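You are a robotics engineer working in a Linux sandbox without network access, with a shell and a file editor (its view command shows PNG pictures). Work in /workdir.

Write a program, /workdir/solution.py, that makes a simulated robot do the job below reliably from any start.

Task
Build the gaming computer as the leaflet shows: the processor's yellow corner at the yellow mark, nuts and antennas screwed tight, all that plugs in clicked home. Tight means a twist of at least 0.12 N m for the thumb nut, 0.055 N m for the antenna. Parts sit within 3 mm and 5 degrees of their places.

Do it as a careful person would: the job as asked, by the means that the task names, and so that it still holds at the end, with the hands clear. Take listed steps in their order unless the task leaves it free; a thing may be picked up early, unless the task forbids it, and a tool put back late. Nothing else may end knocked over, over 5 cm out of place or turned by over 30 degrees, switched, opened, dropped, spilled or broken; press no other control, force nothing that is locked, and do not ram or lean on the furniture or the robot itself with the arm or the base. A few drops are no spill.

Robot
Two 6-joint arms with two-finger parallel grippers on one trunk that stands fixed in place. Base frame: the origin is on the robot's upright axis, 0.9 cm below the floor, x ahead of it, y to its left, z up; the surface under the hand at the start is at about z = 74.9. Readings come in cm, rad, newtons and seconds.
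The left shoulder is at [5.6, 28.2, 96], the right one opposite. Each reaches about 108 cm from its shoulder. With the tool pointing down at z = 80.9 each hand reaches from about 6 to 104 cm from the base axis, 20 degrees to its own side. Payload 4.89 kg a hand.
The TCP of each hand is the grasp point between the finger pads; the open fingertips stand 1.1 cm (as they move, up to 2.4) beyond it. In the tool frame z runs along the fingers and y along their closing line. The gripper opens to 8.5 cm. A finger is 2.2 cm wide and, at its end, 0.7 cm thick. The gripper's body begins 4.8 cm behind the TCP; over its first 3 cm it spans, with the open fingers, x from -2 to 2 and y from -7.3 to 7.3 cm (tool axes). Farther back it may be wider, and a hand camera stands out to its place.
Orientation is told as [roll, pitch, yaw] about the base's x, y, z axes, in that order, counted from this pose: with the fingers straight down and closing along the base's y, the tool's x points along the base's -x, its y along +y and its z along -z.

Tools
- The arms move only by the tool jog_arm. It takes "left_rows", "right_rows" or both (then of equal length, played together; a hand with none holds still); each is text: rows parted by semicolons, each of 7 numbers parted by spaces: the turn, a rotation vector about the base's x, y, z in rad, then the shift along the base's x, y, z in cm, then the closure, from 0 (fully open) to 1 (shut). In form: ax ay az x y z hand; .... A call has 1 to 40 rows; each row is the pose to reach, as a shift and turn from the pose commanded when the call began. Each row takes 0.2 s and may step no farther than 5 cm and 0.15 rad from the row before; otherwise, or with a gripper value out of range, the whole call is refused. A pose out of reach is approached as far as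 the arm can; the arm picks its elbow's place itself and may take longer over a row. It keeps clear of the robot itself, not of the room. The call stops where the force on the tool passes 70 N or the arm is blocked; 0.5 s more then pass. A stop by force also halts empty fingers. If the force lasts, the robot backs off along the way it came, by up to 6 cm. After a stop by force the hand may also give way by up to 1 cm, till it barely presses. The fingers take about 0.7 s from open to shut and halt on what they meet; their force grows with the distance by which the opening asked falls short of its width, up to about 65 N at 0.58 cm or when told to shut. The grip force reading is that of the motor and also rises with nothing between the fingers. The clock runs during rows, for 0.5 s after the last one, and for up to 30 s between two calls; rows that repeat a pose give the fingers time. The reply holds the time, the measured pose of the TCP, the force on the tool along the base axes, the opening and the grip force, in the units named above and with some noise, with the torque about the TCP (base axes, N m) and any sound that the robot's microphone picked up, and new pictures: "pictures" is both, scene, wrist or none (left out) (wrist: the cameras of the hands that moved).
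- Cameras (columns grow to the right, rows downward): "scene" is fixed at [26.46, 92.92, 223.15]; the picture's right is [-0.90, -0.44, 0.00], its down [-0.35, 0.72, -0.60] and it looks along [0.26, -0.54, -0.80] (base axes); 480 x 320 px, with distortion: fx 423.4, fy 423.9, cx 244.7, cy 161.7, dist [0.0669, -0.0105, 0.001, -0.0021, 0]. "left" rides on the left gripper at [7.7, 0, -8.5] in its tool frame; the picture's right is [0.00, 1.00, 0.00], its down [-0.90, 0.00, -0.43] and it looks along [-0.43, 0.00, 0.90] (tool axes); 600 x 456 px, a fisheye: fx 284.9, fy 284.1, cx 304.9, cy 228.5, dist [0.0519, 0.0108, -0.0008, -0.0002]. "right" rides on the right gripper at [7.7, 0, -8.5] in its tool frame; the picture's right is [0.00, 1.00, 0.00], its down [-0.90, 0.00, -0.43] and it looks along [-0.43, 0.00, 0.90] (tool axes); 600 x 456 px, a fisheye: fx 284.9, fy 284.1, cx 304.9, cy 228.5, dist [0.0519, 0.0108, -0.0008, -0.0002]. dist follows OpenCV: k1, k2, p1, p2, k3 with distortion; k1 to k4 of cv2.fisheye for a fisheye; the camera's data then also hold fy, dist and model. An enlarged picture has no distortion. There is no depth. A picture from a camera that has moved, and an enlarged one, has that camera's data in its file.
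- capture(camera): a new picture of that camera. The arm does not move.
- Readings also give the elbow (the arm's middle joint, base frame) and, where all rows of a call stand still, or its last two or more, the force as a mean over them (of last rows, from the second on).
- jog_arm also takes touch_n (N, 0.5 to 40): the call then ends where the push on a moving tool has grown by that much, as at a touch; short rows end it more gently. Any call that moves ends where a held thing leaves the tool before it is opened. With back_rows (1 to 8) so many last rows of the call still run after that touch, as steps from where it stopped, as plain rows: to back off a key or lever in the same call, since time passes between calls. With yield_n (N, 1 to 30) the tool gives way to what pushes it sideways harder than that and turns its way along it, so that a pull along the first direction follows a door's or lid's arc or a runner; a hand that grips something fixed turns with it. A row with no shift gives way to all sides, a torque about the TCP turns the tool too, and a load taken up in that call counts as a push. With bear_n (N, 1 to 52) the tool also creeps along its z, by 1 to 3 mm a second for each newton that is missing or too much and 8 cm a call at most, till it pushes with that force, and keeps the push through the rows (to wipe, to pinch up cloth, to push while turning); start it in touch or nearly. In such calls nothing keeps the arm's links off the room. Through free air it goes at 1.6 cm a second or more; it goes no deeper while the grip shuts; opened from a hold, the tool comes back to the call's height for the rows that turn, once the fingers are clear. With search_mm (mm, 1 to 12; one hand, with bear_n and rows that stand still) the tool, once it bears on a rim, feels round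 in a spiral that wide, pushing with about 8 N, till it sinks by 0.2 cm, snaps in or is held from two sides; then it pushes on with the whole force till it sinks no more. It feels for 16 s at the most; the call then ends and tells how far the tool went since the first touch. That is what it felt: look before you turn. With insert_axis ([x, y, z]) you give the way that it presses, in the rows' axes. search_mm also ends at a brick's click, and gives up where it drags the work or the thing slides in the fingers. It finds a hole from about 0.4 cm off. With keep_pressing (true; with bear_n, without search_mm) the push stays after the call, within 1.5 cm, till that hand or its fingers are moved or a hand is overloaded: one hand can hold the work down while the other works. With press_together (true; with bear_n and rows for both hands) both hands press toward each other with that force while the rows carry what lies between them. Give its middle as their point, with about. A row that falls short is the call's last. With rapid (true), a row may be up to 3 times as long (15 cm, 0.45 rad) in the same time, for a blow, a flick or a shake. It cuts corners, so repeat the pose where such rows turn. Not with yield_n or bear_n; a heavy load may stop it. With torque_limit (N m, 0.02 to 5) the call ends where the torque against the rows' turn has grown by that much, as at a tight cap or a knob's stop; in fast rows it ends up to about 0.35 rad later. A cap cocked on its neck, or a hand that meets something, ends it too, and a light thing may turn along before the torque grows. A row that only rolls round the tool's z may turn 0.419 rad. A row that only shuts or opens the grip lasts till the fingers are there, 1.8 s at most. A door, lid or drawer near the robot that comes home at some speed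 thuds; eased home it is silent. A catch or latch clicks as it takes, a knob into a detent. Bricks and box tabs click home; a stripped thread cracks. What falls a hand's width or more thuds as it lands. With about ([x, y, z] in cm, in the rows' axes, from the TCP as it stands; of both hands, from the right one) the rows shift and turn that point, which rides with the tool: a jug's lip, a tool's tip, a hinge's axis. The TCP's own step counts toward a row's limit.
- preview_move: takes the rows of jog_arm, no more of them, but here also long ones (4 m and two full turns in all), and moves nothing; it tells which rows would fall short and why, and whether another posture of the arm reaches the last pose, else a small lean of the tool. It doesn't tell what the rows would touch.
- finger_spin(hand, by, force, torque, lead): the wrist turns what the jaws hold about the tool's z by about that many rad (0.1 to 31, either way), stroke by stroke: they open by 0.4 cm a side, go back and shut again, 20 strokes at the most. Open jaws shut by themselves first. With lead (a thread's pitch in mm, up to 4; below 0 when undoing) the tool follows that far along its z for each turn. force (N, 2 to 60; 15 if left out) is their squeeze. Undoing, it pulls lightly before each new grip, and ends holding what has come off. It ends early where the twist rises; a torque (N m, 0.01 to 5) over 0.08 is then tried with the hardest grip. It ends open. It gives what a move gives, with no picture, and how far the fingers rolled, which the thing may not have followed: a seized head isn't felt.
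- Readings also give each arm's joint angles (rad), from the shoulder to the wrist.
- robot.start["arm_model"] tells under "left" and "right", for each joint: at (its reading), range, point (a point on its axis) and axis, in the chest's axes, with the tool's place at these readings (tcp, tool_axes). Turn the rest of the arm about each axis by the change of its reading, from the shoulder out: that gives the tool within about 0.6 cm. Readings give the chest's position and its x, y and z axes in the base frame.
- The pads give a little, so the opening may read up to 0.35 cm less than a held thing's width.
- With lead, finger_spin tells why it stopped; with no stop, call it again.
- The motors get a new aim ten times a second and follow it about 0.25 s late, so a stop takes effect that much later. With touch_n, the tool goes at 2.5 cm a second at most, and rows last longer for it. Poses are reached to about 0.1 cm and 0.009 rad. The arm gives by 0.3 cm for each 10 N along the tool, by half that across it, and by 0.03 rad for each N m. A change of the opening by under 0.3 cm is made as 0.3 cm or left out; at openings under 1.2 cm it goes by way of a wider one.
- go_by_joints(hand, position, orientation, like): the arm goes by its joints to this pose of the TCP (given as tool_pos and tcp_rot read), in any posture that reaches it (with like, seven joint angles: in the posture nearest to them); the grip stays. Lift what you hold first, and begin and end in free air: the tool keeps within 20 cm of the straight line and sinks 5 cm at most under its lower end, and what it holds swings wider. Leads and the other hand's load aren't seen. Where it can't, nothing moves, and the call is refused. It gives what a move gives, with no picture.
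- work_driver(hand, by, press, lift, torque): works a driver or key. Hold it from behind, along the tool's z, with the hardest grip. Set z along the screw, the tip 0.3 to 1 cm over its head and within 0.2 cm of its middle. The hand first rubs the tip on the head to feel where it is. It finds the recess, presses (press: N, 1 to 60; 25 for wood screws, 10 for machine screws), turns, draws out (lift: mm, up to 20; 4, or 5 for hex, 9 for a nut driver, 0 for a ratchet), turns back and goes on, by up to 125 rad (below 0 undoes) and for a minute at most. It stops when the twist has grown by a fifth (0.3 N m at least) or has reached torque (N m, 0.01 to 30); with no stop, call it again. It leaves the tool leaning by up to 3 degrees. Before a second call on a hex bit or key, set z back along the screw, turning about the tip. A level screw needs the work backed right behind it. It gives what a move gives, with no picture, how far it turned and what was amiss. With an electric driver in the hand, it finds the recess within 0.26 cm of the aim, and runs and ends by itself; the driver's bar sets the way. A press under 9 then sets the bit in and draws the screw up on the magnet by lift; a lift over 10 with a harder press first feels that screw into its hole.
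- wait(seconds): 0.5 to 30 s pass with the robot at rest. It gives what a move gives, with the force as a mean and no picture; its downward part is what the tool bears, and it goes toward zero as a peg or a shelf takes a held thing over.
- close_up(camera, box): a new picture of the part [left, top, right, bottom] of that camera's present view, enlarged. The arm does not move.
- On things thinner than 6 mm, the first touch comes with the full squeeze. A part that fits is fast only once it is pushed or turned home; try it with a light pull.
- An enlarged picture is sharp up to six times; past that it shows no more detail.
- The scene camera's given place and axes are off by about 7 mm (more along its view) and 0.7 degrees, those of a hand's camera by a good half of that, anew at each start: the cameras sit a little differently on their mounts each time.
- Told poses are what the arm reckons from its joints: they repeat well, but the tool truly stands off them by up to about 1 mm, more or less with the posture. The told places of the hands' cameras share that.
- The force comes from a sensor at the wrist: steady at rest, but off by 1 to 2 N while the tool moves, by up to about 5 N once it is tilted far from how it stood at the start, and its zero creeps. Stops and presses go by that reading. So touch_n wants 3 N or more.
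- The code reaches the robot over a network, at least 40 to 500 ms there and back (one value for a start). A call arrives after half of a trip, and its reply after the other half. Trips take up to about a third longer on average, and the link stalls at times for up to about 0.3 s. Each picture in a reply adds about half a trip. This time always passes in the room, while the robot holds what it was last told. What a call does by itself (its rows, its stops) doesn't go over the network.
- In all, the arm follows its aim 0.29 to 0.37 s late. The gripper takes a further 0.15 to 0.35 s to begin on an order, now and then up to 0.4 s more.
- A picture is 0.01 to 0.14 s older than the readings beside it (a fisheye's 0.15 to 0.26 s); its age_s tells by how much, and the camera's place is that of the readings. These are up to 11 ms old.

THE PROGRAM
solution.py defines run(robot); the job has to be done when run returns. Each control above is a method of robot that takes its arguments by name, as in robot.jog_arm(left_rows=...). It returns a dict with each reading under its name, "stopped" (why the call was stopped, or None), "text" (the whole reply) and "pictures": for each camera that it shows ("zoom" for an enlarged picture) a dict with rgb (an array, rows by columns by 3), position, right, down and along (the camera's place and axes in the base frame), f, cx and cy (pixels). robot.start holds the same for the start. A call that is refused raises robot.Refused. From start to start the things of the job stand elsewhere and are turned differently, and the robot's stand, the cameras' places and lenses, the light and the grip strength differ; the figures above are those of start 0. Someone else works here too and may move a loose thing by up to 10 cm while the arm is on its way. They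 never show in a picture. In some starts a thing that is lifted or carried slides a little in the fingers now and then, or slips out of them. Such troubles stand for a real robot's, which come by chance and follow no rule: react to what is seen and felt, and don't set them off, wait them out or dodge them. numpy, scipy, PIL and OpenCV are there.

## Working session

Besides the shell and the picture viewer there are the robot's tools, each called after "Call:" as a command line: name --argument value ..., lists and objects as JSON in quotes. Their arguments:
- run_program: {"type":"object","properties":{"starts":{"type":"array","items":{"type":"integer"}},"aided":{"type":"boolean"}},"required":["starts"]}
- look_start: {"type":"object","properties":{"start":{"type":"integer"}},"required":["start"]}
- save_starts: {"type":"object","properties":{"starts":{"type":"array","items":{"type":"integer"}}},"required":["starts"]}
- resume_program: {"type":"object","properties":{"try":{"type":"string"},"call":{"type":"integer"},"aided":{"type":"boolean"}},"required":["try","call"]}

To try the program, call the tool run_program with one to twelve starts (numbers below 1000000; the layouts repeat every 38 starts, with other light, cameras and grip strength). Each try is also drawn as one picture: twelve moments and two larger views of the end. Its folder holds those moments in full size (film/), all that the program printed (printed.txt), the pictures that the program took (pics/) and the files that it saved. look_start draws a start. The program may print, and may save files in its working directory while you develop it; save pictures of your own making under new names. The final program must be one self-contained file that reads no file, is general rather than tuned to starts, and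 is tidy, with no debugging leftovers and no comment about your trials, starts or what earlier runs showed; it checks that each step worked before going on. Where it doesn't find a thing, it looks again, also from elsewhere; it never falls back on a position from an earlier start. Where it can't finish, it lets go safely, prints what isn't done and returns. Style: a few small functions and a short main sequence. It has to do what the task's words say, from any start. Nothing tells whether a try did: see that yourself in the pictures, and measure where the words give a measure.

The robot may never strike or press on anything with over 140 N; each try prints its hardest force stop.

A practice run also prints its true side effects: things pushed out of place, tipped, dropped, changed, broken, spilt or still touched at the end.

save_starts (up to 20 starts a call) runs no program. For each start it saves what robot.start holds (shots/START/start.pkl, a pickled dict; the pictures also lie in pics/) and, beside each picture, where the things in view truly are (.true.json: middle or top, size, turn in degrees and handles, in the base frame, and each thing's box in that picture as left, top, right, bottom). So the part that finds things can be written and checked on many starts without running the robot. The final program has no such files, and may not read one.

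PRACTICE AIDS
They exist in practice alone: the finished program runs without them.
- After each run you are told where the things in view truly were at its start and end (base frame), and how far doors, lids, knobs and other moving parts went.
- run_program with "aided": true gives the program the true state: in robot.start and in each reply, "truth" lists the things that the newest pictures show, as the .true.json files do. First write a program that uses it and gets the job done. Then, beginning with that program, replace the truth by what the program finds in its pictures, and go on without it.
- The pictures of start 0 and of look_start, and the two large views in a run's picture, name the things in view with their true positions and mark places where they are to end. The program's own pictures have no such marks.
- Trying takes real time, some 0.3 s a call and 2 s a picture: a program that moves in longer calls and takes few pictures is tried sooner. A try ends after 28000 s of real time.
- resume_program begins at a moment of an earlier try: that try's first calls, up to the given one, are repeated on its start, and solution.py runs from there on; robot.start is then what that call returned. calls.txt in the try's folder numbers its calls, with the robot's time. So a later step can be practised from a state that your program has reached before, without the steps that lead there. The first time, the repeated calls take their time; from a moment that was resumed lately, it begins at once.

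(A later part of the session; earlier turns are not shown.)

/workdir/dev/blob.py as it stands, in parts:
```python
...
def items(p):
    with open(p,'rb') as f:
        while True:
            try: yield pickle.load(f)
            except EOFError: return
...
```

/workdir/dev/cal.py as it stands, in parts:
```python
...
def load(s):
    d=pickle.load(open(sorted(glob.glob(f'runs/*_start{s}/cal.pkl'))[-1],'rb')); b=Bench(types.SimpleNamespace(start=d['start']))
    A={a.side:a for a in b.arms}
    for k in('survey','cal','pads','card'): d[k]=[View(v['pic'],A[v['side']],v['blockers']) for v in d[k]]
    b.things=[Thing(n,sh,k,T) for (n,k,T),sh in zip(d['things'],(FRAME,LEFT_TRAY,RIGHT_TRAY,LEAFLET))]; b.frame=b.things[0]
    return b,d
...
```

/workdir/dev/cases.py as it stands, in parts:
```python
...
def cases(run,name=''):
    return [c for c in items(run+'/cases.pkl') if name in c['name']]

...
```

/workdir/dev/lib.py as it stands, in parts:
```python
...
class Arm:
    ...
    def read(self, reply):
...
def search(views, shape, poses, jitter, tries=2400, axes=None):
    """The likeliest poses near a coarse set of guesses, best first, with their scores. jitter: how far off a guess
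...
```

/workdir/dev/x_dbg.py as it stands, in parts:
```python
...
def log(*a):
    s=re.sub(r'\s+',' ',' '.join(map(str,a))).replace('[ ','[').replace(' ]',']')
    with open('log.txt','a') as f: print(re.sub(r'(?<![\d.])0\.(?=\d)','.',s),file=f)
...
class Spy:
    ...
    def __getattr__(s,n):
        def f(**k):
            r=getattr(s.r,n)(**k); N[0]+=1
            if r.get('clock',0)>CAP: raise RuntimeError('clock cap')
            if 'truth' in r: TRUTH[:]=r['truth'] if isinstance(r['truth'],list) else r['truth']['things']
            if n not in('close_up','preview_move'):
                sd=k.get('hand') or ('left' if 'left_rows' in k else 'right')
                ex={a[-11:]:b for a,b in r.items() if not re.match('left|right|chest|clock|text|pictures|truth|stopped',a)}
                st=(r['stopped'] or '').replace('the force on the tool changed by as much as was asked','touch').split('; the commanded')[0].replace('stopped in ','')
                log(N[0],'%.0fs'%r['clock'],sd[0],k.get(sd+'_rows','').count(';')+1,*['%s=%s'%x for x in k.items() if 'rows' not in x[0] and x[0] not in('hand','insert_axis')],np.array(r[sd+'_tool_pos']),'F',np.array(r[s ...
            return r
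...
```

```bash
cd /workdir && sed -i "s/if not re.match('left|right|chest|clock|text|pictures|truth|stopped',a)}/if not re.match('left|right|chest|clock|text|pictures|truth|stop',a)}/; s/'left|right|chest|clock|stopped|heard/'left|right|chest|clock|stop|heard/" dev/x_dbg.py; V=1 python dev/brief.py runs/028_start119 | grep sink | cut -c420-1200; awk '$1>=446 && $1<=468' runs/028_start119/log.txt | grep -E "^[0-9]" | cut -c1-130; echo; awk '$1>=655 && $1<=668' runs/028_start119/log.txt | grep -E "^[0-9]" | cut -c1-130
```

```text
3 .13 .02] L-mount-.97 A(.72 .71) p5 h.09 p22 h.04 p37 h-.31 p1 h-.29 o[.03 .06 .01] p20 p36 p52 p1 o[.01 .13 .02] L-mount-.97 A(.68 .65) p6 h.1 p6 h.02 p22 h-0. p37 h-.24 p1 h-.21 o[.06 .06 .01] p20 p36 p52 SNAP p1
447 1156s l 3 [90.18 7.95 79.47] F [-.4 -.6 1.] Mz .04 w 3.35 31.4 
448 1157s l 2 [90.18 7.95 79.06] F [.1 0. 1.6] Mz .01 w 3.35 30.6 
449 1159s l 6 bear_n=6.6 [90.17 7.93 78.28] F [.6 -1.2 1.7] Mz .0 w 3.35 30.8 
450 1161s l 6 bear_n=22 [90.19 7.95 78.25] F [.2 -1. 21.5] Mz .02 w 3.35 30.6 
451 1163s l 6 bear_n=37 [90.19 7.95 77.83] F [-3.9 -.5 35.7] Mz .08 w 3.35 31.0 
452 1165s l 6 bear_n=1.5 [90.19 7.95 77.86] F [-.4 -.7 2.2] Mz .03 w 3.35 31.0 
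453 1166s l 2 [90.19 7.95 77.85] F [-.4 0. 1.5] Mz .03 w 4.08 .0 
454 1168s l 4 [90.2 7.96 79.67] F [-.7 -.3 1.4] Mz .02 w 4.08 .0 
455 1169s l 2 [90.18 7.92 81.15] F [0. -.5 1.] Mz .01 w 4.08 .1 
458 1173s l 8 [90.08 7.98 87.51] F [-.1 -.3 1.5] Mz .05 w .0 20.0 
460 1175s l 4 [90.07 8. 80.2] F [.1 -.3 1.4] Mz .01 w .0 20.4 
461 1177s l 6 bear_n=20 [90.01 7.98 79.28] F [-.3 -.4 18.2] Mz .03 w .0 21.1 
462 1179s l 6 bear_n=36 [90.05 8.02 79.22] F [-3.1 1.3 36.4] Mz .02 w .0 20.6 
463 1181s l 6 bear_n=52 [90.04 8.01 79.21] F [-6.2 .5 52.6] Mz .06 w .0 21.3 
464 1184s l 11 [90.05 8. 79.2] F [-7.8 .9 57.7] Mz .08 w .0 21.0 
465 1186s l 6 bear_n=1.5 [90.07 7.93 79.34] F [-.1 -.2 3.7] Mz .01 w .0 21.0 
466 1187s l 2 [90.06 7.95 79.83] F [-.4 .2 1.4] Mz .01 w .0 20.4 
467 1188s l 2 [90.04 7.95 81.37] F [.2 0. .9] Mz -.01 w .0 20.7 

655 1498s l 6 bear_n=1.5 [90.17 8.43 77.95] F [-2.5 -.7 2.2] Mz .04 w 3.35 31.1 
656 1500s l 2 [90.26 8.51 77.94] F [-.5 .1 .7] Mz .04 w 4.08 .0 
657 1501s l 4 [90.24 8.51 79.69] F [-.2 .4 .8] Mz .04 w 4.08 .1 
658 1502s l 2 [90.2 8.5 81.18] F [.4 .3 1.1] Mz .02 w 4.08 .1 
661 1505s l 5 [90.09 8.34 87.49] F [-.2 .2 1.5] Mz .01 w .0 20.1 
663 1507s l 4 [90.04 8.34 80.18] F [-.2 .4 1.7] Mz .02 w .0 20.5 
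664 1509s l 6 bear_n=20 [90. 8.39 79.3] F [-1.7 1.2 18.5] Mz .07 w .0 21.0 
665 1511s l 6 bear_n=36 [89.92 8.41 79.21] F [-6.2 1.4 36.4] Mz .11 w .0 20.7 
666 1513s l 6 bear_n=52 [89.9 8.38 79.16] F [-6. 1.1 52.1] Mz .12 w .0 20.6 {'heard': 'snap'}
667 1515s l 6 bear_n=1.5 [89.99 8.33 79.22] F [-.1 -.2 2.1] Mz .05 w .0 20.6 
668 1516s l 2 [89.99 8.35 79.83] F [0. 0. .8] Mz .0 w .0 20.5 
```

```bash
cd /workdir && awk '$1>=700 && $1<=799' runs/028_start131/log.txt | grep -E "^[0-9].*torque_limit" | sed 's/torque_limit=[0-9.]*//; s/ (left hand): the torque grew by the amount asked//' | cut -c1-130
```

```text
708 1819s l 16  [97.18 5.57 84.71] F [2.6 -6. 1.7] Mz .03 w 1.15 16.8 
712 1831s l 16  [96.83 5.37 84.68] F [-.1 -2.1 -.1] Mz .07 w 1.15 37.8 row 10 
716 1842s l 16  [97.13 5.69 84.73] F [1.8 1.7 0.] Mz .09 w 1.15 44.2 
720 1854s l 16  [96.73 5.38 84.82] F [-.4 -.9 .3] Mz .03 w 1.15 40.1 row 10 
724 1864s l 16  [96.77 5.28 84.77] F [.7 -.8 2.] Mz .04 w 1.15 35.1 row 10 
760 1928s l 22  [93.64 14.56 84.81] F [0. -.3 1.1] Mz .02 w 1.15 44.0 
764 1942s l 22  [93.65 14.56 84.8] F [.7 -.8 -.2] Mz .0 w 1.15 44.0 
768 1956s l 22  [93.65 14.55 84.78] F [0. -.5 0.] Mz .01 w 1.15 44.2 
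772 1970s l 22  [93.64 14.53 84.79] F [1.4 -3.2 0.] Mz -.01 w 1.15 19.2 
776 1984s l 22  [93.65 14.54 84.82] F [1. -1.1 2.3] Mz .03 w 1.15 37.9 
780 1998s l 22  [93.61 14.54 84.79] F [1.1 -.4 .3] Mz .01 w 1.15 43.3 
784 2012s l 22  [93.62 14.54 84.78] F [.6 -.9 -.2] Mz .07 w 1.15 44.0 
788 2026s l 22  [93.59 14.53 84.78] F [-.6 -2.4 1.2] Mz -.07 w 1.15 39.9 row 21 
792 2036s l 22  [93.3 13.67 84.85] F [-1.2 0. .2] Mz -.21 w 1.15 41.5 row 3 
```

```bash
cd /workdir && python - <<'EOF'
import pickle,numpy as np
f=open('runs/028_start119/cases.pkl','rb'); C=[]
while 1:
    try: C.append(pickle.load(f))
    except EOFError: break
last=None
for c in C:
    if 440<c['n']<700 and c['name'] in('heat sink','frame') and c['kind']=='watch':
        t=c['truth']
        if t:
            s=(c['name'],[ (k,v) for k,v in t[0].items() if k in('centre','turn','yaw','tilt')])
            if s!=last: print(c['n'],*s)
            last=s
print(C[-1]['truth'])
EOF
grep -h "sink" runs/02[5-8]*/log.txt | grep -c =====; for r in runs/02[0-8]_*; do V=1 python dev/brief.py $r 2>/dev/null | grep -E "^(heat )?sink" | grep -oE "p[0-9]+ SNAP" | head -1; done | sort | uniq -c
```

```text
442 frame [('centre', [81.5, 3.3, 75.3]), ('yaw', 177.0), ('tilt', 0)]
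457 heat sink [('centre', [90.2, 7.8, 76.1]), ('yaw', 176.0), ('tilt', 0)]
459 frame [('centre', [81.5, 3.3, 75.3]), ('yaw', 177.0), ('tilt', 0)]
469 heat sink [('centre', [90.2, 7.8, 76.1]), ('yaw', 176.0), ('tilt', 0)]
479 frame [('centre', [81.5, 3.3, 75.3]), ('yaw', 177.0), ('tilt', 0)]
498 frame [('centre', [81.4, 3.4, 75.3]), ('yaw', 177.0), ('tilt', 0)]
498 heat sink [('centre', [90.2, 7.9, 76.1]), ('yaw', 176.0), ('tilt', 0)]
500 frame [('centre', [81.4, 3.4, 75.3]), ('yaw', 177.0), ('tilt', 0)]
510 heat sink [('centre', [90.2, 7.9, 76.1]), ('yaw', 176.0), ('tilt', 0)]
520 frame [('centre', [81.4, 3.4, 75.3]), ('yaw', 177.0), ('tilt', 0)]
538 heat sink [('centre', [90.2, 8.1, 76.1]), ('yaw', 177.0), ('tilt', 1)]
540 frame [('centre', [81.4, 3.4, 75.3]), ('yaw', 177.0), ('tilt', 0)]
550 heat sink [('centre', [90.2, 8.2, 76.1]), ('yaw', 176.0), ('tilt', 4)]
560 frame [('centre', [81.4, 3.4, 75.3]), ('yaw', 177.0), ('tilt', 0)]
579 frame [('centre', [81.6, 3.4, 75.3]), ('yaw', 177.0), ('tilt', 0)]
579 heat sink [('centre', [90.3, 7.9, 76.1]), ('yaw', 177.0), ('tilt', 0)]
581 frame [('centre', [81.6, 3.4, 75.3]), ('yaw', 177.0), ('tilt', 0)]
591 heat sink [('centre', [90.3, 7.9, 76.1]), ('yaw', 177.0), ('tilt', 0)]
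601 frame [('centre', [81.6, 3.4, 75.3]), ('yaw', 177.0), ('tilt', 0)]
619 frame [('centre', [81.5, 3.5, 75.3]), ('yaw', 177.0), ('tilt', 0)]
619 heat sink [('centre', [90.1, 8.1, 76.1]), ('yaw', 177.0), ('tilt', 0)]
621 frame [('centre', [81.5, 3.5, 75.3]), ('yaw', 177.0), ('tilt', 0)]
631 heat sink [('centre', [90.1, 8.0, 76.1]), ('yaw', 177.0), ('tilt', 0)]
641 frame [('centre', [81.5, 3.5, 75.3]), ('yaw', 177.0), ('tilt', 0)]
660 frame [('centre', [81.4, 3.5, 75.3]), ('yaw', 177.0), ('tilt', 0)]
660 heat sink [('centre', [90.1, 8.2, 76.1]), ('yaw', 177.0), ('tilt', 0)]
662 frame [('centre', [81.4, 3.5, 75.3]), ('yaw', 177.0), ('tilt', 0)]
[{'name': 'antenna', 'centre': [96.2, 5.0, 81.0], 'size': [1.4, 1.4, 8.7], 'yaw': 13.0, 'tilt': 0, 'foot_top_z': [76.6, 85.3]}, {'name': 'antenna', 'centre': [95.8, -5.4, 81.0], 'size': [1.4, 1.4, 8.7], 'yaw': -3.0, 'tilt': 0, 'foot_top_z': [76.6, 85.3]}]
24
     17 p22 SNAP
      3 p25 SNAP
      8 p37 SNAP
      1 p38 SNAP
      1 p4 SNAP
      2 p5 SNAP
     30 p52 SNAP
      5 p8 SNAP
```

```bash
cd /workdir && awk '$1>=705 && $1<=727' runs/028_start131/log.txt | grep -E "^[0-9]" | sed 's/torque_limit=[0-9.]*//; s/ (left hand): the torque grew by the amount asked//' | cut -c1-100; sed -n 712,713p runs/028_start131/calls.txt | cut -c1-300
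```

```text
705 1809s l 3 [96.72 4.58 87.59] F [-1.1 1.1 -.1] Mz -.16 w 1.84 .0 
706 1812s l 9 touch_n=4 [96.77 4.56 84.74] F [-1.3 1.7 -.1] Mz -.2 w 1.84 .0 
707 1814s l 2 [96.77 4.54 84.75] F [-.9 .9 0.] Mz -.2 w 1.15 17.5 
708 1819s l 16  [97.18 5.57 84.71] F [2.6 -6. 1.7] Mz .03 w 1.15 16.8 
709 1822s l 2 [97.18 5.56 84.71] F [.5 -3.1 -.7] Mz .04 w 1.84 .1 
710 1826s l 16 [96.71 4.56 84.68] F [-1.7 1.4 .1] Mz -.21 w 1.84 .2 
711 1827s l 2 [96.72 4.54 84.7] F [-1.3 1.4 .1] Mz -.21 w 1.15 37.0 
712 1831s l 16  [96.83 5.37 84.68] F [-.1 -2.1 -.1] Mz .07 w 1.15 37.8 row 10 
713 1832s l 2 [96.83 5.37 84.68] F [-.4 -1.3 -.6] Mz .08 w 1.92 .0 
714 1836s l 11 [96.64 4.57 84.78] F [-1.5 1.2 .5] Mz -.17 w 1.92 .1 
715 1837s l 2 [96.63 4.53 84.78] F [-1.4 .7 .1] Mz -.17 w 1.15 44.5 
716 1842s l 16  [97.13 5.69 84.73] F [1.8 1.7 0.] Mz .09 w 1.15 44.2 
717 1845s l 2 [97.13 5.69 84.73] F [.4 -3.1 -.5] Mz .05 w 1.92 .3 
718 1849s l 16 [96.65 4.57 84.79] F [-1.3 1.5 0.] Mz -.19 w 1.92 .0 
719 1851s l 2 [96.66 4.52 84.79] F [-1.5 1.5 .1] Mz -.21 w 1.15 40.3 
720 1854s l 16  [96.73 5.38 84.82] F [-.4 -.9 .3] Mz .03 w 1.15 40.1 row 10 
721 1856s l 2 [96.74 5.39 84.82] F [-.2 -1. -.3] Mz .05 w 1.92 .1 
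722 1859s l 11 [96.65 4.58 84.77] F [-1.5 1.4 -.3] Mz -.2 w 1.92 .6 
723 1860s l 2 [96.71 4.56 84.79] F [-1.3 1.1 .6] Mz -.19 w 1.15 35.5 
724 1864s l 16  [96.77 5.28 84.77] F [.7 -.8 2.] Mz .04 w 1.15 35.1 row 10 
725 1865s l 2 [96.77 5.28 84.77] F [-.3 -1.4 -.4] Mz .08 w 1.95 .3 
726 1868s l 10 [96.68 4.57 84.78] F [-1.8 1.4 0.] Mz -.2 w 1.92 .0 
727 1870s l 5 [96.72 4.59 87.8] F [-1.5 1.4 -.5] Mz -.21 w 1.92 .0 
712 1830.8 s jog_arm
713 1832.5 s jog_arm
```

```bash
cd /workdir && cat > dev/strokes.py <<'EOF'
import sys,re,collections
cnt=collections.Counter()
for run in sys.argv[1:]:
    L=open(run+'/log.txt').read().split('=====')
    for seg in L:
        name=seg.split('\n')[0]
        if not re.search('nut|antenna',name): continue
        S=[]; lines=seg.split('\n')
        calls=[l for l in lines if re.match(r'\d+ \d+s',l)]
        for i,l in enumerate(calls):
            if 'torque_limit' in l and i+2<len(calls):
                mz=lambda s: float(re.search(r'Mz (\S+)',s).group(1))
                S.append((int('grew' in l),int(calls[i+2].split()[3])-2,round(mz(calls[i+1])-mz(calls[i+2]),2),round(mz(l)-mz(calls[i+1]),2)))
        if not S: continue
        cnt[name.split()[-2],S[-1][:2]]+=1
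        if S[-1][1]>2 or not S[-1][0] or any(s[0] for s in S[:-2]): print(run[5:],name,len(S),[s for s in S[:-2] if s[0]],S[-2:])
print(sorted(cnt.items()))
EOF
python dev/strokes.py runs/02[0-8]_* 2>/dev/null | cut -c1-220
```

```text
021_start1  first thumb nut 70 18 [(1, 5, 0.0, -0.1)] [(1, 1, 0.01, 0.04), (1, 1, -0.01, 0.04)]
021_start1  second thumb nut 173 16 [] [(1, 9, 0.01, 0.04), (1, 3, 0.01, -0.11)]
021_start10  first thumb nut 70 15 [] [(1, 4, 0.02, -0.02), (1, 5, 0.0, -0.14)]
021_start10  second thumb nut 161 14 [] [(1, 6, 0.01, -0.08), (1, 3, -0.02, 0.04)]
021_start11  first thumb nut 70 18 [(1, 1, -0.01, -0.01)] [(1, 2, 0.01, -0.01), (1, 2, 0.01, -0.02)]
021_start12  first thumb nut 70 15 [] [(1, 29, 0.01, -0.1), (1, 17, 0.0, -0.02)]
021_start12  second thumb nut 161 17 [] [(1, 3, 0.01, -0.2), (1, 3, 0.01, -0.15)]
021_start12  first antenna 616 7 [] [(1, 1, 0.0, -0.09), (1, 11, 0.0, -0.08)]
021_start12  second antenna 676 7 [] [(1, 3, -0.02, -0.07), (1, 3, -0.01, -0.08)]
021_start15  first thumb nut 70 17 [] [(1, 2, 0.01, 0.04), (1, 9, 0.02, 0.07)]
021_start15  second thumb nut 172 15 [] [(1, 4, 0.01, -0.07), (1, 5, 0.02, -0.08)]
021_start15  first antenna 649 14 [] [(1, 10, -0.01, -0.04), (1, 27, 0.01, -0.06)]
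021_start15  second antenna 740 22 [] [(1, 3, -0.02, -0.05), (1, 3, -0.01, -0.06)]
021_start16  first thumb nut 136 18 [] [(1, 5, -0.01, 0.02), (1, 5, -0.01, 0.02)]
021_start16  second thumb nut 242 19 [(1, 1, 0.01, -0.1)] [(1, 10, 0.0, -0.2), (1, 4, 0.01, -0.12)]
021_start16  second antenna 738 10 [(1, 5, 0.0, -0.08)] [(1, 26, 0.0, -0.09), (1, 2, 0.0, -0.09)]
021_start19  first thumb nut 70 19 [] [(1, 4, -0.01, -0.04), (1, 4, -0.01, -0.05)]
021_start19  second thumb nut 177 18 [] [(1, 6, 0.01, 0.04), (1, 6, -0.02, -0.02)]
021_start19  first antenna 669 13 [(1, 29, 0.01, -0.05), (1, 15, -0.02, -0.05)] [(1, 12, 0.04, -0.06), (1, 2, 0.01, -0.04)]
021_start19  second antenna 753 15 [(1, 1, 0.0, -0.04)] [(1, 1, 0.0, -0.04), (1, 4, 0.01, -0.04)]
021_start20  first thumb nut 70 18 [(1, 24, 0.0, -0.11)] [(1, 0, 0.02, -0.03), (1, 1, 0.01, 0.0)]
021_start20  second thumb nut 173 17 [(1, 9, 0.0, -0.1)] [(1, 4, -0.01, -0.21), (1, 4, 0.0, -0.12)]
021_start3  first thumb nut 70 17 [] [(1, 1, 0.0, 0.0), (1, 8, 0.02, -0.03)]
021_start3  second thumb nut 170 18 [(1, 11, 0.0, -0.11)] [(1, 1, 0.0, -0.17), (1, 1, 0.0, -0.21)]
021_start3  first antenna 707 7 [] [(1, 10, 0.01, -0.04), (1, 3, 0.01, -0.05)]
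021_start3  second antenna 767 7 [] [(1, 6, 0.0, -0.04), (0, 29, 0.01, 0.14)]
021_start4  first thumb nut 77 15 [] [(1, 9, 0.02, -0.09), (1, 3, 0.02, -0.09)]
021_start4  second thumb nut 170 14 [] [(1, 25, 0.0, -0.05), (1, 6, -0.01, -0.16)]
021_start8  second thumb nut 177 14 [] [(1, 3, -0.03, -0.16), (1, 3, -0.05, -0.15)]
021_start8  first antenna 645 2 [] [(1, 16, 0.18, -0.01), (1, 16, 0.14, 0.01)]
022_start10  first thumb nut 74 15 [] [(1, 5, 0.0, -0.05), (1, 6, 0.01, -0.03)]
022_start10  first antenna 619 9 [(1, 3, 0.0, -0.06)] [(1, 0, -0.01, -0.04), (1, 1, -0.01, -0.06)]
022_start10  second antenna 688 7 [] [(1, 3, 0.0, 0.0), (1, 4, 0.01, -0.06)]
022_start11  second thumb nut 194 16 [(1, 3, 0.02, -0.17)] [(1, 28, 0.0, 0.01), (1, 1, -0.01, 0.02)]
022_start11  first antenna 609 7 [] [(1, 11, 0.03, -0.08), (1, 3, 0.0, -0.08)]
022_start11  second antenna 673 7 [] [(1, 14, 0.02, -0.07), (1, 14, 0.03, -0.09)]
022_start14  first thumb nut 180 21 [] [(1, 4, -0.03, 0.07), (1, 4, 0.01, 0.08)]
022_start14  second thumb nut 296 20 [(1, 4, 0.0, -0.15)] [(1, 13, 0.01, -0.16), (1, 2, 0.0, 0.05)]
022_start14  first antenna 745 24 [] [(1, 10, 0.0, -0.06), (1, 3, 0.01, -0.05)]
022_start14  second antenna 874 19 [] [(0, 29, 0.02, 0.06), (0, 29, -0.02, 0.05)]
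022_start15  second thumb nut 180 19 [] [(1, 5, 0.02, -0.03), (1, 5, 0.02, 0.0)]
022_start15  first antenna 607 18 [] [(1, 7, 0.0, -0.05), (1, 3, 0.01, -0.04)]
022_start15  second antenna 715 20 [(1, 21, 0.0, -0.06)] [(1, 18, 0.03, -0.06), (1, 1, 0.0, -0.05)]
022_start17  first thumb nut 89 23 [] [(1, 14, -0.01, -0.05), (1, 3, 0.0, -0.14)]
022_start17  second thumb nut 213 15 [] [(1, 4, -0.01, -0.1), (1, 5, 0.02, -0.17)]
022_start20  first thumb nut 73 17 [(1, 25, 0.0, -0.04)] [(1, 7, -0.04, -0.03), (1, 21, 0.0, -0.03)]
022_start20  second thumb nut 173 16 [] [(1, 2, -0.02, -0.02), (1, 3, 0.0, -0.15)]
022_start4  first thumb nut 74 15 [] [(1, 10, -0.01, 0.01), (1, 4, -0.02, -0.01)]
022_start4  second thumb nut 168 14 [] [(1, 17, 0.01, -0.16), (1, 5, -0.01, -0.13)]
022_start5  second thumb nut 202 11 [] [(1, 13, 0.03, -0.04), (1, 7, 0.01, -0.15)]
022_start6  second thumb nut 188 13 [(1, 27, -0.02, 0.03)] [(1, 1, 0.01, -0.18), (1, 2, -0.04, -0.21)]
022_start7  first thumb nut 74 14 [] [(1, 3, -0.01, -0.16), (1, 4, -0.01, -0.1)]
022_start7  second thumb nut 162 13 [] [(1, 9, 0.0, -0.16), (1, 3, 0.01, -0.16)]
023_start10  first thumb nut 178 15 [] [(1, 10, 0.01, 0.02), (1, 4, 0.01, -0.14)]
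023_start18  first antenna 366 16 [(1, 3, 0.09, -0.05), (1, 4, 0.07, -0.09)] [(1, 3, 0.11, -0.06), (1, 1, 0.09, -0.05)]
023_start9  first thumb nut 177 21 [] [(1, 6, 0.0, 0.04), (1, 6, 0.0, 0.05)]
023_start9  first antenna 623 12 [(1, 4, -0.01, -0.07)] [(1, 0, 0.01, -0.08), (1, 4, -0.03, -0.08)]
024_start50  first thumb nut 99 16 [] [(1, 4, 0.0, -0.07), (1, 5, 0.0, -0.2)]
024_start50  first antenna 323 7 [] [(1, 0, 0.0, -0.06), (1, 3, -0.01, -0.06)]
027_start100  second thumb nut 166 14 [] [(1, 11, 0.01, -0.15), (1, 6, 0.02, -0.04)]
027_start120  second antenna 868 18 [(1, 3, -0.02, -0.05)] [(1, 3, -0.02, -0.06), (0, 16, -0.26, 0.14)]
027_start76  second thumb nut 201 20 [] [(1, 1, 0.01, 0.02), (1, 7, -0.01, -0.19)]
027_start76  first antenna 641 7 [] [(1, 9, 0.01, -0.06), (1, 5, 0.0, -0.06)]
027_start76  second antenna 702 7 [] [(1, 2, -0.02, -0.06), (1, 26, 0.0, -0.06)]
027_start77  second thumb nut 180 18 [] [(1, 4, 0.01, -0.12), (1, 6, -0.01, 0.03)]
027_start77  first antenna 641 8 [] [(1, 26, 0.02, -0.06), (1, 5, -0.03, -0.05)]
027_start77  second antenna 709 10 [] [(1, 2, 0.0, -0.01), (1, 15, -0.04, -0.05)]
027_start79  first thumb nut 73 18 [(1, 6, 0.03, -0.21)] [(1, 2, -0.01, -0.02), (1, 2, 0.0, -0.1)]
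027_start79  second thumb nut 178 15 [] [(1, 10, 0.0, -0.07), (1, 4, 0.0, -0.19)]
027_start84  first thumb nut 72 23 [(1, 6, -0.02, -0.1)] [(1, 1, -0.01, -0.13), (1, 1, -0.02, 0.0)]
027_start84  second antenna 668 8 [(1, 17, 0.0, -0.04)] [(1, 3, -0.01, -0.02), (1, 2, 0.0, -0.04)]
027_start85  first antenna 566 7 [] [(1, 3, -0.01, -0.03), (1, 3, 0.0, -0.03)]
027_start89  first thumb nut 73 14 [] [(1, 3, 0.0, 0.03), (1, 3, -0.01, 0.03)]
027_start89  second thumb nut 161 12 [] [(1, 16, 0.02, -0.14), (1, 4, 0.01, 0.03)]
027_start89  first antenna 606 13 [] [(0, 18, -0.11, 0.16), (0, 18, -0.09, 0.11)]
027_start89  second antenna 695 8 [] [(1, 14, -0.01, -0.02), (1, 4, 0.01, -0.03)]
027_start92  first thumb nut 73 14 [] [(1, 23, 0.01, -0.18), (1, 3, 0.0, -0.17)]
027_start97  first thumb nut 89 19 [] [(1, 10, 0.01, 0.05), (1, 3, 0.01, 0.08)]
027_start97  second thumb nut 198 17 [] [(1, 2, -0.02, -0.12), (1, 3, 0.04, 0.04)]
027_start97  first antenna 666 21 [(1, 6, -0.01, -0.06)] [(1, 2, 0.01, -0.05), (1, 2, 0.0, -0.05)]
027_start97  second antenna 784 23 [] [(1, 10, 0.01, -0.05), (1, 3, -0.01, -0.03)]
028_start116  first thumb nut 73 14 [(1, 6, 0.01, -0.04)] [(1, 1, 0.0, -0.03), (1, 1, 0.0, -0.06)]
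028_start116  first antenna 555 7 [] [(1, 17, 0.0, -0.06), (1, 3, 0.0, -0.07)]
028_start118  second thumb nut 165 14 [] [(1, 16, 0.0, -0.15), (1, 4, 0.01, -0.08)]
028_start118  second antenna 693 8 [] [(1, 6, 0.02, -0.05), (1, 3, -0.01, -0.06)]
028_start119  first thumb nut 74 44 [(1, 0, -0.03, 0.0)] [(1, 0, -0.04, -0.02), (1, 0, -0.05, 0.01)]
028_start119  second thumb nut 284 17 [] [(1, 5, -0.01, -0.06), (1, 12, 0.01, 0.04)]
028_start119  first antenna 898 17 [] [(1, 0, 0.11, -0.05), (1, 4, -0.07, -0.07)]
028_start119  second antenna 1001 11 [] [(1, 5, 0.01, -0.03), (1, 10, 0.13, -0.1)]
028_start121  first thumb nut 73 17 [] [(1, 6, 0.02, 0.05), (1, 6, -0.02, 0.01)]
028_start121  second thumb nut 174 14 [] [(1, 4, -0.01, -0.04), (1, 5, -0.01, -0.1)]
028_start121  first antenna 636 8 [(1, 19, 0.02, 0.02)] [(1, 3, 0.0, -0.04), (1, 3, 0.01, -0.04)]
028_start121  second antenna 701 8 [(1, 22, 0.0, -0.03)] [(1, 2, -0.01, -0.02), (1, 2, 0.01, -0.04)]
028_start125  second thumb nut 166 15 [(1, 6, 0.0, -0.04)] [(1, 5, 0.01, -0.24), (1, 0, 0.0, -0.01)]
028_start125  first antenna 566 10 [(1, 4, 0.02, -0.05)] [(1, 0, 0.0, -0.05), (1, 3, 0.0, -0.04)]
028_start125  second antenna 643 7 [] [(1, 8, 0.0, -0.04), (1, 25, 0.01, -0.04)]
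028_start128  first thumb nut 72 13 [] [(1, 7, 0.0, -0.12), (1, 9, 0.0, -0.02)]
028_start128  second thumb nut 156 14 [(1, 18, 0.01, -0.12)] [(1, 14, 0.0, -0.01), (1, 0, 0.0, -0.15)]
028_start128  second antenna 651 8 [] [(1, 1, 0.0, -0.04), (1, 4, -0.02, -0.03)]
028_start131  first antenna 677 5 [(1, 9, 0.25, -0.01)] [(1, 9, 0.25, -0.02), (1, 8, 0.28, -0.04)]
[(('antenna', (0, 16)), 1), (('antenna', (0, 18)), 1), (('antenna', (0, 29)), 2), (('antenna', (1, 0)), 1), (('antenna', (1, 1)), 29), (('antenna', (1, 2)), 22), (('antenna', (1, 3)), 13), (('antenna', (1, 4)), 6), (('an
```

```bash
cd /workdir && V=1 python dev/brief.py runs/028_* | grep -E '^##|\*\*|p20' | grep -v "^sink 432" | cut -c1-330
```

```text
## runs/028_start116
## runs/028_start118
## runs/028_start119
## runs/028_start121
## runs/028_start124
## runs/028_start125
## runs/028_start128
sink 289: L-mount-1. **291where it was; S109 S122 o[36.66 -1.62 1.46] L-mount-1. p4 h.14… p22 h.12 p37 SNAP h.01 p1 h.01
drive 498: L-mount-.87 p43 h3.57 p43 h3.52 p22 h3.5 p1 h3.37 **519into its seat; L-mount-.87 A(.18 1.12) **525in the fingers; L-mount-.86 A(1.17 1.18) p3 h1.01 p22 SNAP h-.04 p1 h-.04
## runs/028_start129
stick 334: R-mount-.99 p5 h.15 p22 h.13 p37 h.12 p52 h.11 p1 h.17 **356into its seat; R-mount-.99 A(1.13 1.13) p6 h.18 p22 h.1 p37 h.09 p52 h.08 p1 h.12 o[.03 .15 .01] p20 p36 p52 SNAP p1
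## runs/028_start131
coole 49: L-mount-.99 **60in the fingers; L-mount-.98 p3 h1.69 p3 h.31 p9 h.31 p1 h.31 o[.08 .02 0.]
## runs/028_start133
## runs/028_start136
fan 244: L-mount-1. **248where it was; S123 S138 o[16.21 -5.34 .12] L-mount-1. p6 h.06 p6 h.04 p22 SNAP h-.04 p1 h-.04
## runs/028_start137
card 391: S92 S104 o[19.36 -.11 1.6] R-drag S85 S101 o[19.33 -.05 1.61] R-pull p6 p6 S85 S104 o[13.82 -.12 1.6] L-hand_0. R-mount-.99 A(1.02 1.05) **465in the fingers; R-mount-.99 A(1.05 1.06) p5 h.28 p22 SNAP h-.05 p1 h-.05 R-drag
```

```bash
cd /workdir && cat dev/x_crack.py; awk '$1>=148 && $1<=162' runs/028_start124/log.txt | grep -E "^[0-9]" | sed 's/torque_limit=[0-9.]*//; s/ (left hand): the torque grew by the amount asked//' | cut -c1-100
cat > solution.py <<'EOF'
def run(robot):
    w=robot.start['left_gripper_width']-0.72
    def step(a,o,n=3):
        r=robot.jog_arm(left_rows=';'.join(['0 0 %f 0 0 0 %f'%(a,1-o/8.5)]*n))
        if r.get('heard'): print(r['heard'])
        return r
    r=step(0,w+.7); print('open',r['left_wrist_torque'][2])
    r=step(0,w-.4); print('shut',r['left_wrist_torque'][2],r['left_finger_force'])
    for a,n in ((-.04,24),(.04,30),(-.04,36)):
        print(a,*['%d'%round(100*step(a,w-.4)['left_wrist_torque'][2]) for _ in range(n)])
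    r=step(0,w+.7); print('open',r['left_wrist_torque'][2])
EOF
```

```text
@wrap
def _screw_tight(old,b,p):
    old(b,p)
    if p.name!='second thumb nut': return
    for p in b.parts[3:1:-1]:
        a,g,sw=widest_sweep(b,p)
        if g.tool[2,2]<-.999:
            yaw=lambda:min([t for t in TRUTH if 'nut' in t['name']] or [dict(centre=X,yaw=None)],key=lambda t:norm(p.centre-t['centre']))['yaw']
            approach(b,a,p,g); enter(a,p,g); out=[yaw()]
            for t in (.12,.2,.3,.5,1.1):
                r=a.read(b.robot.finger_spin(hand=a.side,by=1.5,lead=.7,torque=t,force=20)); a.aim=a.tool
                b.look(a,corners(p.solids)); out+=[t,r.get('fingers rolled'),yaw(),r.get('heard') or '',';']
                if r.get('heard'): break
            log('CRACKTEST',*out); a.shift(5*Z); break
148 404s l 31 [76.84 19.22 84.32] F [.4 0. -.4] Mz .03 w 2.64 .1 
149 406s l 2 [76.84 19.21 84.33] F [.4 .1 -.3] Mz .04 w 1.92 34.3 
150 414s l 31  [76.86 19.25 84.29] F [-.2 -.2 2.6] Mz .08 w 1.8 27.0 
151 416s l 2 [76.85 19.26 84.19] F [-.4 -.2 .1] Mz .03 w 2.64 .1 
152 423s l 31 [76.88 19.21 84.28] F [-.3 -.2 .2] Mz .03 w 2.64 .0 
153 424s l 2 [76.85 19.21 84.29] F [-.7 -.2 .5] Mz .03 w 1.92 43.3 
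154 426s l 31  [76.86 19.2 84.27] F [.2 -.1 -.3] Mz -.22 w 1.8 26.5 row 6 
155 428s l 2 [76.86 19.2 84.27] F [-.3 .2 -.3] Mz .03 w 2.64 .1 
156 430s l 6 [76.86 19.22 84.38] F [-.2 .1 -.4] Mz .03 w 2.64 .0 
157 432s l 2 [76.84 19.22 84.39] F [-.6 .4 2.4] Mz .02 w 1.92 42.9 
158 433s l 31  [76.83 19.21 84.39] F [.7 .5 .4] Mz -.13 w 1.92 42.2 row 3 
159 435s l 2 [76.84 19.21 84.39] F [.2 .3 .1] Mz .02 w 2.61 .1 
160 436s l 2 [76.85 19.19 84.28] F [0. .4 -.2] Mz .02 w 2.61 .0 
161 438s l 4 [76.88 19.18 86.14] F [-.1 .1 -.7] Mz .0 w 2.61 .0 
162 439s l 2 [76.88 19.18 87.67] F [0. 0. -.8] Mz .0 w 2.61 .1 
```

Call:
resume_program --try "028_start124" --call 664

```text
start 124: the program ran to its end; ended at 1815 s after 93 calls; force stops 1, the hardest at 70 N; side effects: none; picture: runs/029_start124/film.png
truly, at the start (base frame, cm): computer frame middle [77.0, 5.5, 77.4], turned -74.0 degrees; processor middle [61.6, 43.5, 76.5], turned -79.0 degrees; cooler middle [68.2, 32.7, 77.2], turned -79.0 degrees; thumb nut middle [67.1, 46.6, 77.7], turned -79.0 degrees; cooler fan middle [80.2, 38.5, 76.2], turned -79.0 degrees; antenna middle [80.2, 49.2, 79.9], turned -79.0 degrees; thumb nut middle [68.0, 42.1, 77.7], turned -79.0 degrees; cooler fan middle [81.5, 31.6, 76.2], turned -79.0 degrees; antenna middle [81.1, 44.6, 79.9], turned -79.0 degrees; small heat sink middle [74.1, 45.7, 76.2], turned -79.0 degrees; memory stick middle [79.4, -17.7, 77.5], turned -78.0 degrees; memory stick middle [80.3, -21.8, 77.5], turned -78.0 degrees; power module middle [76.6, -34.8, 77.2], turned -78.0 degrees; sound card middle [80.5, -34.0, 78.0], turned -78.0 degrees; graphics card middle [105.5, -23.4, 76.2], turned 101.0 degrees; purple drive middle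 [84.4, -32.6, 80.5], turned -78.0 degrees
truly, at the end (base frame, cm): computer frame middle [76.8, 5.6, 77.4], turned -74.0 degrees; processor middle [78.1, 14.3, 77.6], turned -73.0 degrees; cooler middle [78.0, 14.3, 79.6], turned -74.0 degrees; thumb nut middle [79.6, 9.4, 80.7], turned 53.0 degrees; cooler fan middle [75.3, 13.5, 81.9], turned -74.0 degrees; antenna middle [80.2, 49.1, 79.9], turned -79.0 degrees; thumb nut middle [76.7, 19.2, 80.7], turned -101.0 degrees; cooler fan middle [80.7, 15.1, 81.9], turned -74.0 degrees; antenna middle [80.8, 22.8, 83.2], turned 16.0 degrees; small heat sink middle [69.4, 12.5, 78.0], turned -73.0 degrees; memory stick middle [79.6, 5.5, 79.1], turned -73.0 degrees; memory stick middle [80.4, 2.8, 79.0], turned -73.0 degrees; power module middle [71.8, 1.7, 78.8], turned -73.0 degrees; sound card middle [69.0, 0.5, 79.6], turned -74.0 degrees; graphics card middle [65.7, 11.2, 80.5], turned -73.0 degrees; purple drive middle [78.8, -6.3, 82.0], turned -73.0 degrees
open 0.01
shut 0.01 37.8
-0.04 6 5 20 20 24 22 14 19 24 25 24 26 24 21 21 16 19 27 25 26 25 21 20 19
0.04 -2 -1 -3 -5 -3 -4 -3 -3 -2 0 0 0 -1 -1 -1 1 -1 0 -1 0 1 1 1 0 1 1 1 1 0 1
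-0.04 0 2 3 0 1 0 2 0 1 2 2 1 2 1 0 0 2 1 3 5 5 5 4 4 6 3 8 6 3 12 23 21 18 21 25 24
open 0.0
```

Call:
resume_program --try "028_start124" --call 160

```text
start 124: the program ran to its end; ended at 575 s after 93 calls; force stops 0; side effects: none; picture: runs/030_start124/film.png
truly, at the start (base frame, cm): computer frame middle [77.0, 5.5, 77.4], turned -74.0 degrees; processor middle [61.6, 43.5, 76.5], turned -79.0 degrees; cooler middle [68.2, 32.7, 77.2], turned -79.0 degrees; thumb nut middle [67.1, 46.6, 77.7], turned -79.0 degrees; cooler fan middle [80.2, 38.5, 76.2], turned -79.0 degrees; antenna middle [80.2, 49.2, 79.9], turned -79.0 degrees; thumb nut middle [68.0, 42.1, 77.7], turned -79.0 degrees; cooler fan middle [81.5, 31.6, 76.2], turned -79.0 degrees; antenna middle [81.1, 44.6, 79.9], turned -79.0 degrees; small heat sink middle [74.1, 45.7, 76.2], turned -79.0 degrees; memory stick middle [79.4, -17.7, 77.5], turned -78.0 degrees; memory stick middle [80.3, -21.8, 77.5], turned -78.0 degrees; power module middle [76.6, -34.8, 77.2], turned -78.0 degrees; sound card middle [80.5, -34.0, 78.0], turned -78.0 degrees; graphics card middle [105.5, -23.4, 76.2], turned 101.0 degrees; purple drive middle [84.4, -32.6, 80.5], turned -78.0 degrees
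truly, at the end (base frame, cm): computer frame middle [76.9, 5.6, 77.4], turned -74.0 degrees; processor middle [78.3, 14.2, 77.6], turned -74.0 degrees; cooler middle [78.2, 14.3, 79.6], turned -74.0 degrees; thumb nut middle [67.1, 46.6, 77.7], turned -79.0 degrees; cooler fan middle [80.2, 38.5, 76.2], turned -79.0 degrees; antenna middle [80.2, 49.2, 79.9], turned -79.0 degrees; thumb nut middle [76.8, 19.2, 80.7], turned -154.0 degrees; cooler fan middle [81.5, 31.6, 76.2], turned -79.0 degrees; antenna middle [81.1, 44.6, 79.9], turned -79.0 degrees; small heat sink middle [74.1, 45.7, 76.2], turned -79.0 degrees; memory stick middle [79.4, -17.7, 77.5], turned -78.0 degrees; memory stick middle [80.3, -21.8, 77.5], turned -78.0 degrees; power module middle [76.6, -34.8, 77.2], turned -78.0 degrees; sound card middle [80.5, -34.0, 78.0], turned -78.0 degrees; graphics card middle [105.5, -23.4, 76.2], turned 101.0 degrees; purple drive middle [84.4, -32.6, 80.5], turned -78.0 degrees
open 0.02
shut 0.02 47.0
-0.04 14 16 14 14 19 18 19 20 17 19 21 21 25 24 26 27 28 25 30 31 32 28 30 28
0.04 -2 -2 7 -4 6 -4 -2 -5 -9 -15 -12 -9 -13 -12 -10 -10 -10 -7 -8 -7 -6 -10 -6 -6 -4 -5 -4 -6 -3 -1
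-0.04 8 12 12 12 13 15 14 18 18 16 19 18 20 19 18 19 21 22 24 26 23 25 24 21 27 28 29 29 19 27 23 26 16 13 4 6
open 0.02
```

```bash
cd /workdir && awk '$1>=225 && $1<=283' runs/028_start119/log.txt | grep -E "^[0-9]" | sed 's/torque_limit=[0-9.]*//; s/ (left hand): the torque grew by the amount asked//' | cut -c1-100 | tail -28; cat dev/blob.py; grep snap runs/028_start119/log.txt | head -8 | tr '\n' ' '
```

```text
255 640s r 2 [93.52 -.96 82.06] F [.4 2.1 1.2] Mz -.2 w 2.52 .1 
256 644s r 16 [94. -1.79 82.18] F [.4 -.7 1.8] Mz -.01 w 2.52 .0 
257 645s r 2 [93.96 -1.77 82.18] F [.3 -.6 1.7] Mz .04 w 1.85 31.2 
258 650s r 16  [93.56 -.96 82.06] F [1.3 1.9 1.6] Mz -.01 w 1.8 31.0 
259 651s r 2 [93.56 -.95 82.05] F [.7 1.6 1.2] Mz -.18 w 2.52 .1 
260 655s r 16 [93.97 -1.81 82.15] F [.4 -.4 1.1] Mz -.01 w 2.52 .2 
261 656s r 2 [93.97 -1.78 82.18] F [1.6 0. .8] Mz .13 w 1.8 30.3 
262 661s r 16  [93.52 -.98 82.07] F [.8 1.1 1.6] Mz -.03 w 1.75 31.3 
263 662s r 2 [93.52 -.98 82.07] F [.4 1.3 1.5] Mz -.16 w 2.55 .1 
264 666s r 16 [93.95 -1.75 82.22] F [.1 -.1 1.2] Mz -.04 w 2.55 .0 
265 668s r 2 [93.94 -1.74 82.15] F [1.3 -.1 1.3] Mz .0 w 1.75 31.0 
266 669s r 16  [93.94 -1.72 82.14] F [1.4 -.4 1.1] Mz -.04 w 1.75 30.9 row 2 (right hand): the torqu
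267 670s r 2 [93.94 -1.72 82.14] F [.1 -.3 1.] Mz -.04 w 2.48 .0 
268 671s r 2 [93.93 -1.89 82.12] F [.1 -.6 1.] Mz -.01 w 2.48 .0 
269 673s r 2 [93.91 -1.88 82.14] F [.5 -1. .3] Mz .21 w 1.75 30.6 
270 677s r 16  [93.55 -.97 82.1] F [.9 2.1 1.] Mz -.03 w 1.75 30.6 
271 678s r 2 [93.55 -.96 82.1] F [-.1 2.1 1.4] Mz -.19 w 2.55 .0 
272 682s r 16 [93.92 -1.79 82.19] F [.1 .1 .7] Mz -.04 w 2.55 .0 
273 684s r 2 [93.94 -1.8 82.19] F [.8 -.1 .9] Mz -.04 w 1.75 30.7 
274 685s r 16  [93.93 -1.77 82.17] F [2.4 -.7 1.2] Mz -.06 w 1.75 30.7 row 2 (right hand): the torqu
275 686s r 2 [93.93 -1.77 82.17] F [.1 -.3 1.4] Mz -.04 w 2.55 .1 
276 688s r 2 [93.95 -1.79 82.19] F [.6 -.6 1.1] Mz .0 w 2.55 .0 
277 689s r 2 [93.95 -1.79 82.18] F [.4 -.7 1.] Mz -.02 w 1.75 30.9 
278 690s r 16  [93.93 -1.76 82.17] F [.8 -1.4 1.4] Mz -.05 w 1.75 30.7 row 3 (right hand): the torqu
279 692s r 2 [93.93 -1.76 82.17] F [-.4 -.5 1.] Mz -.06 w 2.55 .2 
280 693s r 2 [93.95 -1.75 82.2] F [.2 -1. .5] Mz -.01 w 2.55 .2 
281 694s r 4 [93.96 -1.73 83.96] F [.4 -.5 1.] Mz -.02 w 2.55 .2 
282 696s r 2 [93.98 -1.73 85.42] F [.6 -.8 .2] Mz .01 w 2.55 .0 
import sys,pickle,base64
def items(p):
    with open(p,'rb') as f:
        while True:
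            try: yield pickle.load(f)
            except EOFError: return
if __name__=='__main__':
    st=[s for s in items(sys.argv[1]+'/snaps.pkl') if s['n']==int(sys.argv[2])][0]
    open('/workdir/dev/x_blob.py','w').write('BLOB=%r\n'%base64.b64encode(pickle.dumps(st)))
snap 24 snap 49 snap 74 snap 99 snap 284 snap 309 snap 386 406 1085s l 6 bear_n=22 [88.6 -3.51 81.79] F [.3 1.3 20.7] Mz .01 w 4.95 30.7 {'heard': 'snap'} 
```

```bash
cd /workdir && cat > solution.py <<'EOF'
def run(robot):
    w=robot.start['left_gripper_width']-0.72
    def step(a,o,n=2):
        r=robot.jog_arm(left_rows=';'.join(['0 0 %f 0 0 0 %f'%(a,1-o/8.5)]*n))
        if r.get('heard'): print(r['heard'])
        return r
    r=step(0,0); print('shut',r['left_wrist_torque'][2],r['left_finger_force'])
    print(*['%d'%round(100*step(-.06,0)['left_wrist_torque'][2]) for _ in range(8 if w<1.5 else 40)])
    r=step(0,w+.7); print('open',r['left_wrist_torque'][2])
EOF
```

```text
(no output)
```

Call:
resume_program --try "028_start124" --call 664

```text
start 124: the program ran to its end; ended at 1692 s after 10 calls; force stops 0; side effects: none; picture: runs/031_start124/film.png
truly, at the start (base frame, cm): computer frame middle [77.0, 5.5, 77.4], turned -74.0 degrees; processor middle [61.6, 43.5, 76.5], turned -79.0 degrees; cooler middle [68.2, 32.7, 77.2], turned -79.0 degrees; thumb nut middle [67.1, 46.6, 77.7], turned -79.0 degrees; cooler fan middle [80.2, 38.5, 76.2], turned -79.0 degrees; antenna middle [80.2, 49.2, 79.9], turned -79.0 degrees; thumb nut middle [68.0, 42.1, 77.7], turned -79.0 degrees; cooler fan middle [81.5, 31.6, 76.2], turned -79.0 degrees; antenna middle [81.1, 44.6, 79.9], turned -79.0 degrees; small heat sink middle [74.1, 45.7, 76.2],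 turned -79.0 degrees; memory stick middle [79.4, -17.7, 77.5], turned -78.0 degrees; memory stick middle [80.3, -21.8, 77.5], turned -78.0 degrees; power module middle [76.6, -34.8, 77.2], turned -78.0 degrees; sound card middle [80.5, -34.0, 78.0], turned -78.0 degrees; graphics card middle [105.5, -23.4, 76.2], turned 101.0 degrees; purple drive middle [84.4, -32.6, 80.5], turned -78.0 degrees
truly, at the end (base frame, cm): computer frame middle [76.8, 5.6, 77.4], turned -74.0 degrees; cooler middle [78.0, 14.3, 79.6], turned -74.0 degrees; thumb nut middle [79.6, 9.4, 80.7], turned 53.0 degrees; cooler fan middle [75.3, 13.5, 81.9], turned -74.0 degrees; antenna middle [80.2, 49.1, 79.9], turned -79.0 degrees; thumb nut middle [76.7, 19.2, 80.7], turned -101.0 degrees; cooler fan middle [80.7, 15.1, 81.9], turned -74.0 degrees; antenna middle [80.9, 22.8, 83.2], turned 16.0 degrees; small heat sink middle [69.5, 12.5, 78.0], turned -73.0 degrees; memory stick middle [79.6, 5.5, 79.1], turned -73.0 degrees; memory stick middle [80.5, 2.8, 79.0], turned -73.0 degrees; power module middle [71.8, 1.7, 78.8], turned -73.0 degrees; sound card middle [69.0, 0.5, 79.6], turned -74.0 degrees; graphics card middle [65.7, 11.2, 80.5], turned -73.0 degrees; purple drive middle [78.8, -6.3, 82.0], turned -73.0 degrees; teal drive middle [75.5, -7.2, 82.0], turned -74.0 degrees
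shut 0.01 90.9
5 40 56 43 48 58 67 60
open 0.0
```

Call:
resume_program --try "028_start124" --call 160

```text
start 124: the program ran to its end; ended at 492 s after 42 calls; force stops 0; side effects: none; picture: runs/032_start124/film.png
truly, at the start (base frame, cm): computer frame middle [77.0, 5.5, 77.4], turned -74.0 degrees; processor middle [61.6, 43.5, 76.5], turned -79.0 degrees; cooler middle [68.2, 32.7, 77.2], turned -79.0 degrees; thumb nut middle [67.1, 46.6, 77.7], turned -79.0 degrees; cooler fan middle [80.2, 38.5, 76.2], turned -79.0 degrees; antenna middle [80.2, 49.2, 79.9], turned -79.0 degrees; thumb nut middle [68.0, 42.1, 77.7], turned -79.0 degrees; cooler fan middle [81.5, 31.6, 76.2], turned -79.0 degrees; antenna middle [81.1, 44.6, 79.9], turned -79.0 degrees; small heat sink middle [74.1, 45.7, 76.2], turned -79.0 degrees; memory stick middle [79.4, -17.7, 77.5], turned -78.0 degrees; memory stick middle [80.3, -21.8, 77.5], turned -78.0 degrees; power module middle [76.6, -34.8, 77.2], turned -78.0 degrees; sound card middle [80.5, -34.0, 78.0], turned -78.0 degrees; graphics card middle [105.5, -23.4, 76.2], turned 101.0 degrees; purple drive middle [84.4, -32.6, 80.5], turned -78.0 degrees
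truly, at the end (base frame, cm): computer frame middle [76.9, 5.6, 77.4], turned -74.0 degrees; cooler middle [78.2, 14.3, 79.6], turned -74.0 degrees; thumb nut middle [67.1, 46.6, 77.7], turned -79.0 degrees; cooler fan middle [80.2, 38.5, 76.2], turned -79.0 degrees; antenna middle [80.2, 49.2, 79.9], turned -79.0 degrees; thumb nut middle [76.9, 19.2, 80.7], turned 161.0 degrees; cooler fan middle [81.5, 31.6, 76.2], turned -79.0 degrees; antenna middle [81.1, 44.6, 79.9], turned -79.0 degrees; small heat sink middle [74.1, 45.7, 76.2], turned -79.0 degrees; memory stick middle [79.4, -17.7, 77.5], turned -78.0 degrees; memory stick middle [80.3, -21.8, 77.5], turned -78.0 degrees; power module middle [76.6, -34.8, 77.2], turned -78.0 degrees; sound card middle [80.5, -34.0, 78.0], turned -78.0 degrees; graphics card middle [105.5, -23.4, 76.2], turned 101.0 degrees; purple drive middle [84.4, -32.6, 80.5], turned -78.0 degrees; teal drive middle [91.6, -31.2, 80.5], turned -78.0 degrees
shut 0.03 90.9
17 21 23 23 25 28 26 30 30 36 37 40 40 42 42 44 49 53 58 53 56 57 26 60 73 66 68 62 64 62 55 55 50 36 28 22 23 58 72 78
open 0.03
```

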